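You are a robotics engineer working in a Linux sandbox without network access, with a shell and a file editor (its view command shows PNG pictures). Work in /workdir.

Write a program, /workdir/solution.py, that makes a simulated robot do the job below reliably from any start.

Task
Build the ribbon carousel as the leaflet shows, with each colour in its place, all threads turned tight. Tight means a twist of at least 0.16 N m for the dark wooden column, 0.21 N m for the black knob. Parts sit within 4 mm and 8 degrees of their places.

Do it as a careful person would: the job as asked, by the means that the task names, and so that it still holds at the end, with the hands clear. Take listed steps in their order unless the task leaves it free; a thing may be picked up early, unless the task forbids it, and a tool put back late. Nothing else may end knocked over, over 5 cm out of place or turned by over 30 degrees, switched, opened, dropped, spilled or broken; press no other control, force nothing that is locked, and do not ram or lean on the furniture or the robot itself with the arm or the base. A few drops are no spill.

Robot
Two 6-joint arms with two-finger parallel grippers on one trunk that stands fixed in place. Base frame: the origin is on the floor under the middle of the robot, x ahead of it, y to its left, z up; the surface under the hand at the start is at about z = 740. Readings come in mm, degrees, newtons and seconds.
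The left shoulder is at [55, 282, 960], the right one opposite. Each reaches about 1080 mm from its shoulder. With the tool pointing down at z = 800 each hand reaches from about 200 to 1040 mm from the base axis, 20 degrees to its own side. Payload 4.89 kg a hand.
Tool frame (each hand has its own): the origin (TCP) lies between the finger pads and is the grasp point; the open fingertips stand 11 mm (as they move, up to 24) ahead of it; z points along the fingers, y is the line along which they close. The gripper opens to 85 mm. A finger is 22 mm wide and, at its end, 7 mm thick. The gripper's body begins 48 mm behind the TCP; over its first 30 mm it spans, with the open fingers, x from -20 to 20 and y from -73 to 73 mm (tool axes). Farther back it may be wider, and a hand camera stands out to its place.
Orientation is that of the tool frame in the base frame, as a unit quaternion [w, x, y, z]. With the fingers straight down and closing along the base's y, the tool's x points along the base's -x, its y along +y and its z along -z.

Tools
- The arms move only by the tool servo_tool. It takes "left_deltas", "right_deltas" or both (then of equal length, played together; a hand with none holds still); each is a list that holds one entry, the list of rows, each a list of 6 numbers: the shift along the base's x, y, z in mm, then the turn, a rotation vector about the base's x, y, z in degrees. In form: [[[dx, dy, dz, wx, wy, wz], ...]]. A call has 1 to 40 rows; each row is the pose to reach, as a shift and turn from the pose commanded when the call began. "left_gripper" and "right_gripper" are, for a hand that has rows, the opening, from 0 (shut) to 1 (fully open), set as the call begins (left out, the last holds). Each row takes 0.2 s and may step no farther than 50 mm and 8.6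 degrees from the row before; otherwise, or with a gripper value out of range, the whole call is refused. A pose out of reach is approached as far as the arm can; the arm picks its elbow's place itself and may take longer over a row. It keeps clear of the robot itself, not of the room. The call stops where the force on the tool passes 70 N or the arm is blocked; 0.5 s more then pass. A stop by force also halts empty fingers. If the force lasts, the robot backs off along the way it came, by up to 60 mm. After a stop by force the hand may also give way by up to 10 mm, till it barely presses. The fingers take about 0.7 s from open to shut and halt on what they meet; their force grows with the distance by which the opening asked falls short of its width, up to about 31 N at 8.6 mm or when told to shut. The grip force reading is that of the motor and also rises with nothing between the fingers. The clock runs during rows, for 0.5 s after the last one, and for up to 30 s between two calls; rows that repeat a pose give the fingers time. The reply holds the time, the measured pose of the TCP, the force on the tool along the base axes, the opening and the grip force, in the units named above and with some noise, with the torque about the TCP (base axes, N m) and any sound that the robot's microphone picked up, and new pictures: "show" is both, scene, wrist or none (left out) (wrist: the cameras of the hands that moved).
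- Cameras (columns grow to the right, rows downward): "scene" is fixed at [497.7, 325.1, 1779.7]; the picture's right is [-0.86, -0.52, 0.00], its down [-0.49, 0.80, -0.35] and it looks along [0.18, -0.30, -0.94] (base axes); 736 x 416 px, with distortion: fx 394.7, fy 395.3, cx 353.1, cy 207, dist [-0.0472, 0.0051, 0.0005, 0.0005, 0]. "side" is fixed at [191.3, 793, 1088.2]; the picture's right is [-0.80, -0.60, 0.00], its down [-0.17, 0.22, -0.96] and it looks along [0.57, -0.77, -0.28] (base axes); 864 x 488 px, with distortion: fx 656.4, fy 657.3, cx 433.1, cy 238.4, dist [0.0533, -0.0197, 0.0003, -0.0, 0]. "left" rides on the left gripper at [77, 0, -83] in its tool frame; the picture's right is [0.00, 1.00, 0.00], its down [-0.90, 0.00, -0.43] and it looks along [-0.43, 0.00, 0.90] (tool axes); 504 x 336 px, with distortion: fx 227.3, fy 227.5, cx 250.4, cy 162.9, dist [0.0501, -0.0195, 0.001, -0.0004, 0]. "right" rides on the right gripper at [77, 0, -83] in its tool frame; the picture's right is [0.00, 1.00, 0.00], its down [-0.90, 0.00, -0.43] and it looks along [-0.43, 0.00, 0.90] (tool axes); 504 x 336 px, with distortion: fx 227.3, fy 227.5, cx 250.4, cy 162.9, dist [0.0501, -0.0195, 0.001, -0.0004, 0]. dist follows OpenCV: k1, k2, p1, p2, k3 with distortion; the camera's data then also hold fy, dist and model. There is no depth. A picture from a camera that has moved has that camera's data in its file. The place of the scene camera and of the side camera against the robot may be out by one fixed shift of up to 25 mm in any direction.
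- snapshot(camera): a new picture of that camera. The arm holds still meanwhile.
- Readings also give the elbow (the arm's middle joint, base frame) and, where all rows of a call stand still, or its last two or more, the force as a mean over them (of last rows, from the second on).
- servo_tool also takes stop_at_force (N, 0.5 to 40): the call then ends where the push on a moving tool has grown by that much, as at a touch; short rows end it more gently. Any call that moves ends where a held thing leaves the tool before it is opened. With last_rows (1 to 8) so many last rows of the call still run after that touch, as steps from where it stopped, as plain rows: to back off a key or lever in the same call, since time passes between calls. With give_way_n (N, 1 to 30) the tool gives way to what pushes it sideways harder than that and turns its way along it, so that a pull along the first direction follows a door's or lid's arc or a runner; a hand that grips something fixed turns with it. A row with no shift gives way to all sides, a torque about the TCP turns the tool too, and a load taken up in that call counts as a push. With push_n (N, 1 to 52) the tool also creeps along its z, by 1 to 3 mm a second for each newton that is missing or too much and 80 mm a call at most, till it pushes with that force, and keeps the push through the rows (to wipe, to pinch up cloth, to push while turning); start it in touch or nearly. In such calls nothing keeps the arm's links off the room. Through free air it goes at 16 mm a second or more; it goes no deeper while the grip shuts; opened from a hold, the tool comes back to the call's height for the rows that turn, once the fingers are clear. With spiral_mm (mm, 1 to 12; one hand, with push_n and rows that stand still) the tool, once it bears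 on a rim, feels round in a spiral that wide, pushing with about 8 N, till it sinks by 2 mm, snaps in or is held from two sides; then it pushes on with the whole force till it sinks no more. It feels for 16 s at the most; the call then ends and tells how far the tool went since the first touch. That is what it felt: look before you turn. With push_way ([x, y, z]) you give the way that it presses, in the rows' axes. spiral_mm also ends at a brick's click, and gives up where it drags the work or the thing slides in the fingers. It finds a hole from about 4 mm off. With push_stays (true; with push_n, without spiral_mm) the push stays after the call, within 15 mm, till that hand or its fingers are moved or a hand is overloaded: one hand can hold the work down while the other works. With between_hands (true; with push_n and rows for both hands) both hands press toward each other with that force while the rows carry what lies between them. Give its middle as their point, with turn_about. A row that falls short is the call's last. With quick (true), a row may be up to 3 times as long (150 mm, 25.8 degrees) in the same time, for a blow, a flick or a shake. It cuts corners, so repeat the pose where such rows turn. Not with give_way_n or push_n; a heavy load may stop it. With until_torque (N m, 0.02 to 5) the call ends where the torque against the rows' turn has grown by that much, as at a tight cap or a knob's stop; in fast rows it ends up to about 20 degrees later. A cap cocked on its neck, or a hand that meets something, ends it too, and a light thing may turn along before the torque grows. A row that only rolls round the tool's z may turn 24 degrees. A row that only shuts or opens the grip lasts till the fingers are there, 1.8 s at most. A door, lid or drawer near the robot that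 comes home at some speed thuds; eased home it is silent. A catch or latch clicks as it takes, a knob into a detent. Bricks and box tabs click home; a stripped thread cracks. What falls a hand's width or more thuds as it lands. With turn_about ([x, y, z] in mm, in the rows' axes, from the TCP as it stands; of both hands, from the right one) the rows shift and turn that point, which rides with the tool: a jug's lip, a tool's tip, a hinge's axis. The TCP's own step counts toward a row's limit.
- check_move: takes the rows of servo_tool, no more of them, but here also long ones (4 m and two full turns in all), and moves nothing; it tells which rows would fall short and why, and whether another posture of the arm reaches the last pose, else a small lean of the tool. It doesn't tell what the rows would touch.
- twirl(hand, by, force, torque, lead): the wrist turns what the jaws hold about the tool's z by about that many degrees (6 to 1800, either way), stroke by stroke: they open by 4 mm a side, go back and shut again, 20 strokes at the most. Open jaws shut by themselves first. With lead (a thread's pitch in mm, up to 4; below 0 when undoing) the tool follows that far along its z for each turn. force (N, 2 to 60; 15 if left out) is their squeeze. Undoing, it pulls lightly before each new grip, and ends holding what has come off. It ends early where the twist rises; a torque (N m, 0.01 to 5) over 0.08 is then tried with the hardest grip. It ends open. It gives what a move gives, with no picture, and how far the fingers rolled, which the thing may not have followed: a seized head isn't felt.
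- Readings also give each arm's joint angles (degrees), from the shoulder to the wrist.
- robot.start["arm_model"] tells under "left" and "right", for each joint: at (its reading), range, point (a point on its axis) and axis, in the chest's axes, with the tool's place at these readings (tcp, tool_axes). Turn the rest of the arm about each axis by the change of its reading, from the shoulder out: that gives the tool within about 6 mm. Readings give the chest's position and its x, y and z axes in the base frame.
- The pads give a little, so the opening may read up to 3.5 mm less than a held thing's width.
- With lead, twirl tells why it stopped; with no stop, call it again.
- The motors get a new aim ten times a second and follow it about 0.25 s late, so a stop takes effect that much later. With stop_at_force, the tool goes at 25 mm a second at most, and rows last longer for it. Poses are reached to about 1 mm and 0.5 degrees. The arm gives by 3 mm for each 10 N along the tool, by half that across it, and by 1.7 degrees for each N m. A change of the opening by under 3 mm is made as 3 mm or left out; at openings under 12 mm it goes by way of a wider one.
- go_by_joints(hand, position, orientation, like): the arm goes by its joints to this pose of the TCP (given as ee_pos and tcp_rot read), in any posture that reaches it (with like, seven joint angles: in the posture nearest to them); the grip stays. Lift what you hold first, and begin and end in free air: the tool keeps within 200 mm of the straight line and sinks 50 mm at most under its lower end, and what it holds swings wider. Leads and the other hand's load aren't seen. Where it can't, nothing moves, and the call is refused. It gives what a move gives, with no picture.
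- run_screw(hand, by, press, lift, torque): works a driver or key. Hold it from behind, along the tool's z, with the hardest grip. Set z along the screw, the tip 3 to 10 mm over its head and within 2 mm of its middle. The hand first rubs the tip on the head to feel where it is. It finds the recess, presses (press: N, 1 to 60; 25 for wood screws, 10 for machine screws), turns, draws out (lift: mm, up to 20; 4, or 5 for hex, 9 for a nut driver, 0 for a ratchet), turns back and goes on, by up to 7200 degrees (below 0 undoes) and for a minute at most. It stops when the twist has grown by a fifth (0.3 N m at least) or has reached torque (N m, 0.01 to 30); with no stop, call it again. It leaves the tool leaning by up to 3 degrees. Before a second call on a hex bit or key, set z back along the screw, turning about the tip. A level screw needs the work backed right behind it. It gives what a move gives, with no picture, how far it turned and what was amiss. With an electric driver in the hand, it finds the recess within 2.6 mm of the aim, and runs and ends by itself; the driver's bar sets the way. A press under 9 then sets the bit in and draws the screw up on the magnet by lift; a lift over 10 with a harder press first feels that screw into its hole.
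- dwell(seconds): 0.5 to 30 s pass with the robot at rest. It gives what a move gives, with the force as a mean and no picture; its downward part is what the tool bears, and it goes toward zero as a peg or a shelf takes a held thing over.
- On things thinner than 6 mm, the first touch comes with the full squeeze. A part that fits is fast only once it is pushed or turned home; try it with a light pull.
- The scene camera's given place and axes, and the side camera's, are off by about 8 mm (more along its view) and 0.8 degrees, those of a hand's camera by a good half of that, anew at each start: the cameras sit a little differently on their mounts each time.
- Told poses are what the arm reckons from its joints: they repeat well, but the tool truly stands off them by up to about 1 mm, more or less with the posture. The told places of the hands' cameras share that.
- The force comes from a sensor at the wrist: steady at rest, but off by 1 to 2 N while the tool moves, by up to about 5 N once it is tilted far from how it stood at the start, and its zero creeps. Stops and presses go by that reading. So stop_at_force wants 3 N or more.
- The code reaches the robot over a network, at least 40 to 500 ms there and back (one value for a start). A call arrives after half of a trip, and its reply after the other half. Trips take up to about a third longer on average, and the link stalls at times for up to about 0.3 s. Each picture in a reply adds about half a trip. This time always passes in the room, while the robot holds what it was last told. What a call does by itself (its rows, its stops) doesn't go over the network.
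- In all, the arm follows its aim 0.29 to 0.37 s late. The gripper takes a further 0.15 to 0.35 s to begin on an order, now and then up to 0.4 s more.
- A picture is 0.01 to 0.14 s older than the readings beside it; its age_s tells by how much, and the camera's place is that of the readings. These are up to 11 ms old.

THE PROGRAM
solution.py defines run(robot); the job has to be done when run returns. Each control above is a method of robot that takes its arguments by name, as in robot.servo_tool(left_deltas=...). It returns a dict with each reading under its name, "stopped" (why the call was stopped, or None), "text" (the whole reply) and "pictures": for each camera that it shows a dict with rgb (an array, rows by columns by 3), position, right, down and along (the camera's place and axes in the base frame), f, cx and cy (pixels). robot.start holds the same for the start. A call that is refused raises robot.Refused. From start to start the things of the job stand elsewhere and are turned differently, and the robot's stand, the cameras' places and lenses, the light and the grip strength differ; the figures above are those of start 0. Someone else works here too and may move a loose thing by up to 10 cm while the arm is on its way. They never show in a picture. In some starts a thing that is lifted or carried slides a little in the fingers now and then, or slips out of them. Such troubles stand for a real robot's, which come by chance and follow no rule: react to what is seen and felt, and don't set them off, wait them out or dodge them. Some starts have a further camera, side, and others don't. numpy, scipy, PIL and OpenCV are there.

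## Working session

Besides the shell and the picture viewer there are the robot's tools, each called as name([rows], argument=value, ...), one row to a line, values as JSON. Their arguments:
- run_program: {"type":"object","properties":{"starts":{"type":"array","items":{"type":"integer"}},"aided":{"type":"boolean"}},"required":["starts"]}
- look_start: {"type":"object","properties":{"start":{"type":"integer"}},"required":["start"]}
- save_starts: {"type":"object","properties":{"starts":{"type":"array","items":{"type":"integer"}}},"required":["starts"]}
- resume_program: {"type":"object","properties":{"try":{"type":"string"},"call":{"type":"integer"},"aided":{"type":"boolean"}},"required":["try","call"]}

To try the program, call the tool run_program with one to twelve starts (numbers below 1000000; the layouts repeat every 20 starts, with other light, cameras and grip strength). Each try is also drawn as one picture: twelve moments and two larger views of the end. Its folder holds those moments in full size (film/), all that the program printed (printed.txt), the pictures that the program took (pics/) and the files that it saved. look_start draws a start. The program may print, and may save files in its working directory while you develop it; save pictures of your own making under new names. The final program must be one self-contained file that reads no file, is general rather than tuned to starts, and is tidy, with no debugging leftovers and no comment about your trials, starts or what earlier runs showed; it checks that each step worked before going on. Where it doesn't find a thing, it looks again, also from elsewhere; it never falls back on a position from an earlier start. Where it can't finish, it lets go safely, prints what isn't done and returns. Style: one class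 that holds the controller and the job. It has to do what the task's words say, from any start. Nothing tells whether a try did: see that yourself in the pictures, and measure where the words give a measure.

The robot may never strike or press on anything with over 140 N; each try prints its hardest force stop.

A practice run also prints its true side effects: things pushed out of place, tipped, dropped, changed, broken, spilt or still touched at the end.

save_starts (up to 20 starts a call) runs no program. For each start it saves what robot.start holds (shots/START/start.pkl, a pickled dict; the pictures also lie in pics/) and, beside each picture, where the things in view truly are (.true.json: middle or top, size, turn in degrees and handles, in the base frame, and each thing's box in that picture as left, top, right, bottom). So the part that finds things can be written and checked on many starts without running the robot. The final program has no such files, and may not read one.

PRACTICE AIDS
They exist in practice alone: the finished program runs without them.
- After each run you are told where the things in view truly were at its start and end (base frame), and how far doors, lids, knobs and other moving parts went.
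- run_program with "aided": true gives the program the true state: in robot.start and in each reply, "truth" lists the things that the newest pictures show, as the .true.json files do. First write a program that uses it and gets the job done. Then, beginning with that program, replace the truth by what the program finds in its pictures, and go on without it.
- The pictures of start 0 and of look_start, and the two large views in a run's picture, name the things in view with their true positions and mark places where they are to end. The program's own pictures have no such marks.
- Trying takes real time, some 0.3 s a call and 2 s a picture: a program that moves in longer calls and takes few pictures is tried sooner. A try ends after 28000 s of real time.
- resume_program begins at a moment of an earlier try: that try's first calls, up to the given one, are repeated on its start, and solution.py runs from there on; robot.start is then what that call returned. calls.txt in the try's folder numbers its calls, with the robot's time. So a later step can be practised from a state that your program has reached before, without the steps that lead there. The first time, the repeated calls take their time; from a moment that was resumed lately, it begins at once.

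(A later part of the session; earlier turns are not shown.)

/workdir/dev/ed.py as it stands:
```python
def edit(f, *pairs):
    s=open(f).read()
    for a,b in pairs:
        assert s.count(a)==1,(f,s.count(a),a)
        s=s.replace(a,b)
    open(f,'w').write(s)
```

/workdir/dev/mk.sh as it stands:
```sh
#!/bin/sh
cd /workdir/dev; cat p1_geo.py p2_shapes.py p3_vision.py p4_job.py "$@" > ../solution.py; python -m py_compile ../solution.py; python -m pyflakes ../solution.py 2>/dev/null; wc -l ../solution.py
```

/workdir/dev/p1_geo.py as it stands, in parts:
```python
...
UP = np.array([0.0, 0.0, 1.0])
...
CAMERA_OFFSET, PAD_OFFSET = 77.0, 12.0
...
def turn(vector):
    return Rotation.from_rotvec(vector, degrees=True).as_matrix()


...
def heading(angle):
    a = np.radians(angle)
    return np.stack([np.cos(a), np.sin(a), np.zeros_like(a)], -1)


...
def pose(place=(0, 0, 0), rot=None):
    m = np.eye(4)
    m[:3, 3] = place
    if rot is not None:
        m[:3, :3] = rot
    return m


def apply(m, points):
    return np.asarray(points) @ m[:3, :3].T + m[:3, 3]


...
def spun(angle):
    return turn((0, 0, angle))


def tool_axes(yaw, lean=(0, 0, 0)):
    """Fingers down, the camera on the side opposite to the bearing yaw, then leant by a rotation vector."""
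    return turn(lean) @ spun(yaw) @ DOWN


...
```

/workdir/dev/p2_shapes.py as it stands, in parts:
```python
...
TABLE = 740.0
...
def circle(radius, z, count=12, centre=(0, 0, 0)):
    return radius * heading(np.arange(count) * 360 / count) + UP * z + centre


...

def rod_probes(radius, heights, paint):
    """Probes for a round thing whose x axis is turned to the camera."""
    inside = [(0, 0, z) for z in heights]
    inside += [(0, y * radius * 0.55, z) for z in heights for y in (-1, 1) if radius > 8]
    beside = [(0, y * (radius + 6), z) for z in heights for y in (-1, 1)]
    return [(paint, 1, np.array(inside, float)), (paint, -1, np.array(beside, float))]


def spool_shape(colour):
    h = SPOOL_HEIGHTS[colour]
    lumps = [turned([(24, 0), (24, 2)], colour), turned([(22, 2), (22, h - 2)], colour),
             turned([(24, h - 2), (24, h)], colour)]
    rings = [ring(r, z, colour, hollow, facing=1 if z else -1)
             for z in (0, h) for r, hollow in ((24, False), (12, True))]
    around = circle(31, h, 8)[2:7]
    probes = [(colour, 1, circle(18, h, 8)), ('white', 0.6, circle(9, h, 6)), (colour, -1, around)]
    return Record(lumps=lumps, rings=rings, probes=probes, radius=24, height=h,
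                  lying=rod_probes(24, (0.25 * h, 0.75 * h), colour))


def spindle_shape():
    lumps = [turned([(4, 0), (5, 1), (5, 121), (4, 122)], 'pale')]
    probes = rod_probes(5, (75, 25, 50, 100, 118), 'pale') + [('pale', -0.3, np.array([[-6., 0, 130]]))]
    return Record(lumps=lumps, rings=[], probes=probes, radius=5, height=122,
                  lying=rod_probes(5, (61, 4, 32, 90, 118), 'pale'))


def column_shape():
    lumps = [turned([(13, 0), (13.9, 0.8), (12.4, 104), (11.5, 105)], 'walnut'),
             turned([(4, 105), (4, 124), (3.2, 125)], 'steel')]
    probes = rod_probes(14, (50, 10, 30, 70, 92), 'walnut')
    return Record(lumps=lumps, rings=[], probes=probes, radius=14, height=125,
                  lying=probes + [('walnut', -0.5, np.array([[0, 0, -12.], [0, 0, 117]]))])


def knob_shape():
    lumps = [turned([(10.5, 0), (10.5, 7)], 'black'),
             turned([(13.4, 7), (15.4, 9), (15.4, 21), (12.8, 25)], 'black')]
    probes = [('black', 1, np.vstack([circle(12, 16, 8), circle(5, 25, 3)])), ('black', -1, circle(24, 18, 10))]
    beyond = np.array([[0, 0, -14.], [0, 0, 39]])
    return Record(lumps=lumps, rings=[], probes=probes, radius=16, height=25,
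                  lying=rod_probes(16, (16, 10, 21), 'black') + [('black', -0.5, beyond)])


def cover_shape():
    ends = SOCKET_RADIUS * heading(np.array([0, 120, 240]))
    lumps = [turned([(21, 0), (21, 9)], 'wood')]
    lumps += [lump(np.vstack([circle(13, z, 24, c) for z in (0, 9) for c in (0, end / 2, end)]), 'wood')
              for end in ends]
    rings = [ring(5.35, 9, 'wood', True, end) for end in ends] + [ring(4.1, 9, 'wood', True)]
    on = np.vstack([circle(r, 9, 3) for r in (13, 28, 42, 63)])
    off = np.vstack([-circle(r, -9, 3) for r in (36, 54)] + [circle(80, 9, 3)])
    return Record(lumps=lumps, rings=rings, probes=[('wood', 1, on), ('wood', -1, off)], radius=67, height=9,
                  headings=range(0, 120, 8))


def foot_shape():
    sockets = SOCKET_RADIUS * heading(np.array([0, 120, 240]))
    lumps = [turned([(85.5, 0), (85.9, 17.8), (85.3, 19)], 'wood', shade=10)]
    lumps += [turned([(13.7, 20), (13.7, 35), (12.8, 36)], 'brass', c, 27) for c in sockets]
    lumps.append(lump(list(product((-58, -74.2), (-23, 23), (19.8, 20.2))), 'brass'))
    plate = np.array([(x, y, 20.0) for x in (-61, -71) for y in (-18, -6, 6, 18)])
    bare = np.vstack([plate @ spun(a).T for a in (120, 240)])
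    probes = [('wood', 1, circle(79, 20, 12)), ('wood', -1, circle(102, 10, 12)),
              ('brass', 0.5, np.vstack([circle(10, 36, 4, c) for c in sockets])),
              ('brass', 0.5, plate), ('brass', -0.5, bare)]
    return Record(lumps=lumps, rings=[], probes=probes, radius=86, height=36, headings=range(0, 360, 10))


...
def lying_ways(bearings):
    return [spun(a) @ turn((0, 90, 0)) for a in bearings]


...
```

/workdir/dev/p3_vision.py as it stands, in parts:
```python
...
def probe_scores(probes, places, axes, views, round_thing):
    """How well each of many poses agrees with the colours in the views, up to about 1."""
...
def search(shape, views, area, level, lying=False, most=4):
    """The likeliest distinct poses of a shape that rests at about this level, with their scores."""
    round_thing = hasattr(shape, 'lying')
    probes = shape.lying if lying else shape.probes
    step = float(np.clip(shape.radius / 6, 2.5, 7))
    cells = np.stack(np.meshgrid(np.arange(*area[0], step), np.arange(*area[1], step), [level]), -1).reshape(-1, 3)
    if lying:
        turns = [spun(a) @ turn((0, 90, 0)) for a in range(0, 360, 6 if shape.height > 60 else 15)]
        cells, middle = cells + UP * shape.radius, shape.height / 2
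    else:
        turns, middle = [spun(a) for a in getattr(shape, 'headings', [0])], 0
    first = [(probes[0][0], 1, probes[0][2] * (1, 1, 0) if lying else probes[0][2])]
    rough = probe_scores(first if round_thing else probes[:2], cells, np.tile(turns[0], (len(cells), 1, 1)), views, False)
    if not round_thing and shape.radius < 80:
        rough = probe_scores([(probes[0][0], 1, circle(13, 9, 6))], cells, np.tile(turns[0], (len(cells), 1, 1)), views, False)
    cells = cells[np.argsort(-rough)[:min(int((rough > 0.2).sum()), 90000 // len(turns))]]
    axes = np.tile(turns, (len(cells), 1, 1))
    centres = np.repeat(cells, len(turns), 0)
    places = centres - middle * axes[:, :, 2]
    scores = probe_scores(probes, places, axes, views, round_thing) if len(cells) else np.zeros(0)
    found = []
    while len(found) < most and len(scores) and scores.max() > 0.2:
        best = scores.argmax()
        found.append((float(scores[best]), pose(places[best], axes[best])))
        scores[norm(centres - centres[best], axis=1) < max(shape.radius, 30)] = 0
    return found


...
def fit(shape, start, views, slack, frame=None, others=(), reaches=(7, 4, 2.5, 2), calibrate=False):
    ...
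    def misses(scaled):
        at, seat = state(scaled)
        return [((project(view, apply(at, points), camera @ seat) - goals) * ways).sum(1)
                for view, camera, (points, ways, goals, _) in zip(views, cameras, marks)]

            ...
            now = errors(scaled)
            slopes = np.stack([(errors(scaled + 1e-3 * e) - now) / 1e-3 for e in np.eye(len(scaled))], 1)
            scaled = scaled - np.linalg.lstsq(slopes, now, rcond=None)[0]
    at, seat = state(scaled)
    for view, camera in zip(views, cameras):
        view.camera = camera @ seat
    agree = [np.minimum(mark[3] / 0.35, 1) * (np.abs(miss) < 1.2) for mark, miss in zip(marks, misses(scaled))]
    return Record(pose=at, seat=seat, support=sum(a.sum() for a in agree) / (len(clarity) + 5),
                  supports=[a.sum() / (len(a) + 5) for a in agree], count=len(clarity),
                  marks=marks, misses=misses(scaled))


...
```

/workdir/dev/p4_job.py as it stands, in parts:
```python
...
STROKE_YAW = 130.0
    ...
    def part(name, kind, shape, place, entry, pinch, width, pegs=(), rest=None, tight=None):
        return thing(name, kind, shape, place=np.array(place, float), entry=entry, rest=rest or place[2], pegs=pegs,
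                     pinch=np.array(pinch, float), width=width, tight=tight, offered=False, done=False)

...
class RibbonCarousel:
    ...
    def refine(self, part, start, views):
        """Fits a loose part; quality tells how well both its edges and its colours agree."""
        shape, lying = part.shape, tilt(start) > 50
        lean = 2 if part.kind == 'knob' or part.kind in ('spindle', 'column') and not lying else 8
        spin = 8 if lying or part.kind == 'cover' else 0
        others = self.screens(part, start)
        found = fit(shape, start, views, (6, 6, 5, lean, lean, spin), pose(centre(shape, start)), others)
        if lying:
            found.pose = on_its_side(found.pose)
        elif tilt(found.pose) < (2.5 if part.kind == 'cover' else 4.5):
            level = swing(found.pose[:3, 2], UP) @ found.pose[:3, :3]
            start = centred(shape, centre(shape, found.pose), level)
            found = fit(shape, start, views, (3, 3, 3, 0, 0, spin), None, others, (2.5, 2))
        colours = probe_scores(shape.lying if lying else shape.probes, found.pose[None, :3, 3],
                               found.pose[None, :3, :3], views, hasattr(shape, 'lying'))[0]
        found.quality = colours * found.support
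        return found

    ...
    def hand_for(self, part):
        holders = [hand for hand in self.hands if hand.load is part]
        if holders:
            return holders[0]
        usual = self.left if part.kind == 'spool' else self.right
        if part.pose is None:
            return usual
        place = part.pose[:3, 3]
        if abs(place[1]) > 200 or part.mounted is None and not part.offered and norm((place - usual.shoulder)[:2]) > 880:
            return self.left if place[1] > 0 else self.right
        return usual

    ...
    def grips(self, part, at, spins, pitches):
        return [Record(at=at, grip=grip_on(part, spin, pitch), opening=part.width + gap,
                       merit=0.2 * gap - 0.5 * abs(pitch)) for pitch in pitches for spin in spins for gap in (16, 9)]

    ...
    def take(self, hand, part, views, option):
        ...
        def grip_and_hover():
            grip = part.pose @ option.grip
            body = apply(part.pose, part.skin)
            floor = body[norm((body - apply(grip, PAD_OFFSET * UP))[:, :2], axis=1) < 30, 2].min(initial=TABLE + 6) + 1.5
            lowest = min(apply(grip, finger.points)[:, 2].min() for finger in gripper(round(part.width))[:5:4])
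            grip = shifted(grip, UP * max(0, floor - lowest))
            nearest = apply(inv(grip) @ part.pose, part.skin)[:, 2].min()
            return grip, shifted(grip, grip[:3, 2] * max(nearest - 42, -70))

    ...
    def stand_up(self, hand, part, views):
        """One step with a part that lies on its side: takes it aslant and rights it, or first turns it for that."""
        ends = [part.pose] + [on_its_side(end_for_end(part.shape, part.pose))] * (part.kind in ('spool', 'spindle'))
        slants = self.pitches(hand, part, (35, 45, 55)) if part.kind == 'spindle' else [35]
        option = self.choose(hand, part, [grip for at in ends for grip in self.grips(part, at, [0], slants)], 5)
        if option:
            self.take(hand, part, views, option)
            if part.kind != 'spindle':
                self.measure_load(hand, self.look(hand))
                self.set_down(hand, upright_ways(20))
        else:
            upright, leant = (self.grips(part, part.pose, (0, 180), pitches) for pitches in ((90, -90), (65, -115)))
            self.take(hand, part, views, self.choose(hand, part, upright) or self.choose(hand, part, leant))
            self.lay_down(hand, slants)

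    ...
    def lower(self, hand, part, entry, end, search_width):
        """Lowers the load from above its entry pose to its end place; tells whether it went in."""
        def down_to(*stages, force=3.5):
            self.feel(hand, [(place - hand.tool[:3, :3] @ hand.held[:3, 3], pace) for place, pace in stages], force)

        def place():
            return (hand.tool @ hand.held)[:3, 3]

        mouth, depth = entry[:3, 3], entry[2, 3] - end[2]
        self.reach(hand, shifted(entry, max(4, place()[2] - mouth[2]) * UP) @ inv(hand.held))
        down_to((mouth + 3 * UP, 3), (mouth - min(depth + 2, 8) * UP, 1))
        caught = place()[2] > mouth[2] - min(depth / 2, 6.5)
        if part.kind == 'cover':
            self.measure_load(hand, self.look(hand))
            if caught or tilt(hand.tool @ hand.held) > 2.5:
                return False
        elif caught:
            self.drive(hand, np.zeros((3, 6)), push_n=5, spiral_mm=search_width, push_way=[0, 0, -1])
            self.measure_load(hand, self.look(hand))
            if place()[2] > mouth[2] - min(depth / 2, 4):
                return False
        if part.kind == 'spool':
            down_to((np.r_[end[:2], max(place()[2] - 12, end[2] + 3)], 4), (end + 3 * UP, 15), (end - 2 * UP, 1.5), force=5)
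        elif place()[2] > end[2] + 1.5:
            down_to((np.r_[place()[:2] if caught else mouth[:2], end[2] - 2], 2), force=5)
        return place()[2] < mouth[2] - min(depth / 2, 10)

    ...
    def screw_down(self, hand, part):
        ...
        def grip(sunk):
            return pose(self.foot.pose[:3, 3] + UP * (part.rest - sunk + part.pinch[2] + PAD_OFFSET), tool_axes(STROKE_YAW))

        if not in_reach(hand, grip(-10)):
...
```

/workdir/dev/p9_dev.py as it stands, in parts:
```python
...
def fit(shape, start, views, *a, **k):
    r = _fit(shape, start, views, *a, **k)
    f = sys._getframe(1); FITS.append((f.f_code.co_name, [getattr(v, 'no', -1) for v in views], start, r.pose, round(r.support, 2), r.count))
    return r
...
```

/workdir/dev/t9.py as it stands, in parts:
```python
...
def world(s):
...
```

```bash
cd /workdir/dev && head -12 eng.py && python - <<'E'
from ed import edit
edit('p3_vision.py',
("""    round_thing = hasattr(shape, 'lying')
    probes = shape.lying if lying else shape.probes
    step""", """    probes = shape.lying if lying else shape.probes
    step"""),
("""    if lying:
        turns = [spun(a) @ turn((0, 90, 0)) for a in range(0, 360, 6 if shape.height > 60 else 15)]
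        cells, middle = cells + UP * shape.radius, shape.height / 2
    else:
        turns, middle = [spun(a) for a in getattr(shape, 'headings', [0])], 0
    first = [(probes[0][0], 1, probes[0][2] * (1, 1, 0) if lying else probes[0][2])]
    rough = probe_scores(first if round_thing else probes[:2], cells, np.tile(turns[0], (len(cells), 1, 1)), views, False)
    if not round_thing and shape.radius < 80:
        rough = probe_scores([(probes[0][0], 1, circle(13, 9, 6))], cells, np.tile(turns[0], (len(cells), 1, 1)), views, False)
    cells""", """    paint, _, points = probes[0]
    if lying:
        turns = lying_ways(range(0, 360, 6 if shape.height > 60 else 15))
        cells, middle, first = cells + UP * shape.radius, shape.height / 2, [(paint, 1, points * (1, 1, 0))]
    else:
        turns, middle, first = [spun(a) for a in shape.headings], 0, shape.rough or probes[:1]
    rough = probe_scores(first, cells, np.tile(turns[0], (len(cells), 1, 1)), views, False)
    cells"""),
("""probe_scores(probes, places, axes, views, round_thing) if len(cells)""", """probe_scores(probes, places, axes, views, bool(shape.lying)) if len(cells)"""),
("""                  supports=[a.sum() / (len(a) + 5) for a in agree], count=len(clarity),
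                  marks=marks, misses=misses(scaled))""", """                  supports=[a.sum() / (len(a) + 5) for a in agree])"""),
)
edit('p2_shapes.py',
("""def rod_probes(""", """def model(lumps, radius, height, probes, rings=(), lying=None, rough=None, headings=(0,)):
    \"\"\"A thing's shape. Round things have probes for when they lie, others rough ones that suit any heading.\"\"\"
    return Record(lumps=lumps, radius=radius, height=height, probes=probes, rings=rings, lying=lying, rough=rough,
                  headings=headings)


def rod_probes("""),
("""    around = circle(31, h, 8)[2:7]
    probes = [(colour, 1, circle(18, h, 8)), ('white', 0.6, circle(9, h, 6)), (colour, -1, around)]
    return Record(lumps=lumps, rings=rings, probes=probes, radius=24, height=h,
                  lying=rod_probes(24, (0.25 * h, 0.75 * h), colour))""",
"""    probes = [(colour, 1, circle(18, h, 8)), ('white', 0.6, circle(9, h, 6)), (colour, -1, circle(31, h, 8)[2:7])]
    return model(lumps, 24, h, probes, rings, rod_probes(24, (0.25 * h, 0.75 * h), colour))"""),
("""    return Record(lumps=lumps, rings=[], probes=probes, radius=5, height=122,
                  lying=rod_probes(5, (61, 4, 32, 90, 118), 'pale'))""",
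"""    return model(lumps, 5, 122, probes, lying=rod_probes(5, (61, 4, 32, 90, 118), 'pale'))"""),
("""    return Record(lumps=lumps, rings=[], probes=probes, radius=14, height=125,
                  lying=probes + [('walnut', -0.5, np.array([[0, 0, -12.], [0, 0, 117]]))])""",
"""    beyond = np.array([[0, 0, -12.], [0, 0, 117]])
    return model(lumps, 14, 125, probes, lying=probes + [('walnut', -0.5, beyond)])"""),
("""    return Record(lumps=lumps, rings=[], probes=probes, radius=16, height=25,
                  lying=rod_probes(16, (16, 10, 21), 'black') + [('black', -0.5, beyond)])""",
"""    return model(lumps, 16, 25, probes, lying=rod_probes(16, (16, 10, 21), 'black') + [('black', -0.5, beyond)])"""),
("""    return Record(lumps=lumps, rings=rings, probes=[('wood', 1, on), ('wood', -1, off)], radius=67, height=9,
                  headings=range(0, 120, 8))""",
"""    return model(lumps, 67, 9, [('wood', 1, on), ('wood', -1, off)], rings, rough=[('wood', 1, circle(13, 9, 6))],
                 headings=range(0, 120, 8))"""),
("""    return Record(lumps=lumps, rings=[], probes=probes, radius=86, height=36, headings=range(0, 360, 10))""",
"""    return model(lumps, 86, 36, probes, rough=probes[:2], headings=range(0, 360, 10))"""),
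)
edit('p4_job.py',
("views, hasattr(shape, 'lying'))[0]", "views, bool(shape.lying))[0]"),
("""        if abs(place[1]) > 200 or part.mounted is None and not part.offered and norm((place - usual.shoulder)[:2]) > 880:
""", """        far = not part.offered and norm((place - usual.shoulder)[:2]) > 880
        if abs(place[1]) > 200 or far:
"""),
("""            floor = body[norm((body - apply(grip, PAD_OFFSET * UP))[:, :2], axis=1) < 30, 2].min(initial=TABLE + 6) + 1.5
""", """            between = norm((body - apply(grip, PAD_OFFSET * UP))[:, :2], axis=1) < 30
            floor = body[between, 2].min(initial=TABLE + 6) + 1.5
"""),
("""            upright, leant = (self.grips(part, part.pose, (0, 180), pitches) for pitches in ((90, -90), (65, -115)))
""", """            upright = self.grips(part, part.pose, (0, 180), (90, -90))
            leant = self.grips(part, part.pose, (0, 180), (65, -65, 115, -115))
"""),
("""            down_to((np.r_[end[:2], max(place()[2] - 12, end[2] + 3)], 4), (end + 3 * UP, 15), (end - 2 * UP, 1.5), force=5)
""", """            aligned = np.r_[end[:2], max(place()[2] - 12, end[2] + 3)]
            down_to((aligned, 4), (end + 3 * UP, 15), (end - 2 * UP, 1.5), force=5)
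"""),
("""            return pose(self.foot.pose[:3, 3] + UP * (part.rest - sunk + part.pinch[2] + PAD_OFFSET), tool_axes(STROKE_YAW))
""", """            height = part.rest - sunk + part.pinch[2] + PAD_OFFSET
            return pose(self.foot.pose[:3, 3] + height * UP, tool_axes(STROKE_YAW))
"""),
)
edit('p9_dev.py', ("round(r.support, 2), r.count))", "round(r.support, 2), 0))"))
E
grep -n "floor = body" -B6 -A6 p4_job.py; awk 'length > 120 {print FILENAME": "FNR": "length}' p1_geo.py p2_shapes.py p3_vision.py p4_job.py; ./mk.sh p9_dev.py; python t9.py
```

```text
import sys; sys.path.insert(0, '/workdir/dev')
exec(''.join(open(f'/workdir/dev/{n}.py').read() for n in ('p1_geo', 'p2_shapes', 'p3_vision')))
import pickle, os, time
inverse = inv
from geo import CAMERA_PLACE, CAMERA_AXES
from ds import d9, d11, S9, S11
from z import crop
from sheet import sheet
SH = dict(foot=foot_shape(), cover=cover_shape(), knob=knob_shape(), column=column_shape(), spindle=spindle_shape(), **{c: spool_shape(c) for c in SPOOL_HEIGHTS})
def shape_of(n): return SH['spindle' if n.startswith('spindle') else n]
def prep(V):
    w = {c: np.mean([table_white(v.rgb) for v in V if v.cam == c and v.tag == 'survey'], 0) for c in ('left', 'right')}
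428-        part.pose = option.at
429-
430-        def grip_and_hover():
431-            grip = part.pose @ option.grip
432-            body = apply(part.pose, part.skin)
433-            between = norm((body - apply(grip, PAD_OFFSET * UP))[:, :2], axis=1) < 30
434:            floor = body[between, 2].min(initial=TABLE + 6) + 1.5
435-            lowest = min(apply(grip, finger.points)[:, 2].min() for finger in gripper(round(part.width))[:5:4])
436-            grip = shifted(grip, UP * max(0, floor - lowest))
437-            nearest = apply(inv(grip) @ part.pose, part.skin)[:, 2].min()
438-            return grip, shifted(grip, grip[:3, 2] * max(nearest - 42, -70))
439-
440-        if self.travel(hand, grip_and_hover()[1], option.opening):
1367 ../solution.py
0 2.8s back sp p12 r10/10 y-1; cover p0 r9/4 y-1
1 1.8s 
2 2.7s 
3 2.6s 
4 2.9s 
5 2.2s 
6 2.5s blue sp p12 r10/10 y-16; orange  p12 r10/10 y-16; green s p12 r10/10 y-1
7 2.8s 
8 2.4s dark wo p12 r10/10 y-3; back sp p24 r10/10 y-3; left sp p12 r10/10 y-3
9 3.6s 
10 2.3s 
11 2.8s 
12 2.5s 
13 3.4s 
14 2.3s 
15 2.4s 
16 2.2s left sp p12 r10/10 y10; purple  p12 r10/10 y-50
17 3.3s 
18 1.7s 
19 2.6s 
```

```bash
cd /workdir/dev && cat > t14.py <<'E'
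from t9 import *
for s in range(20):
    c = world(s); out=[]
    for p in c.parts:
        usual = c.left if p.kind == 'spool' else c.right
        d = norm((p.pose[:3,3]-usual.shoulder)[:2])
        if c.hand_for(p) is not usual or d>800: out.append((p.name, p.pose[:2,3].round(), round(d), c.hand_for(p).name))
    print(s, out)
E
python t14.py | cut -c1-220
```

```text
0 []
1 []
2 []
3 []
4 []
5 []
6 [('purple spool', array([926., 334.]), 870, 'left')]
7 []
8 [('cover', array([ 838., -169.]), 817, 'right'), ('black knob', array([ 853., -302.]), 802, 'right')]
9 []
10 []
11 []
12 []
13 []
14 []
15 []
16 [('orange spool', array([848., 229.]), 811, 'left'), ('cover', array([ 848., -252.]), 805, 'right')]
17 []
18 []
19 []
```

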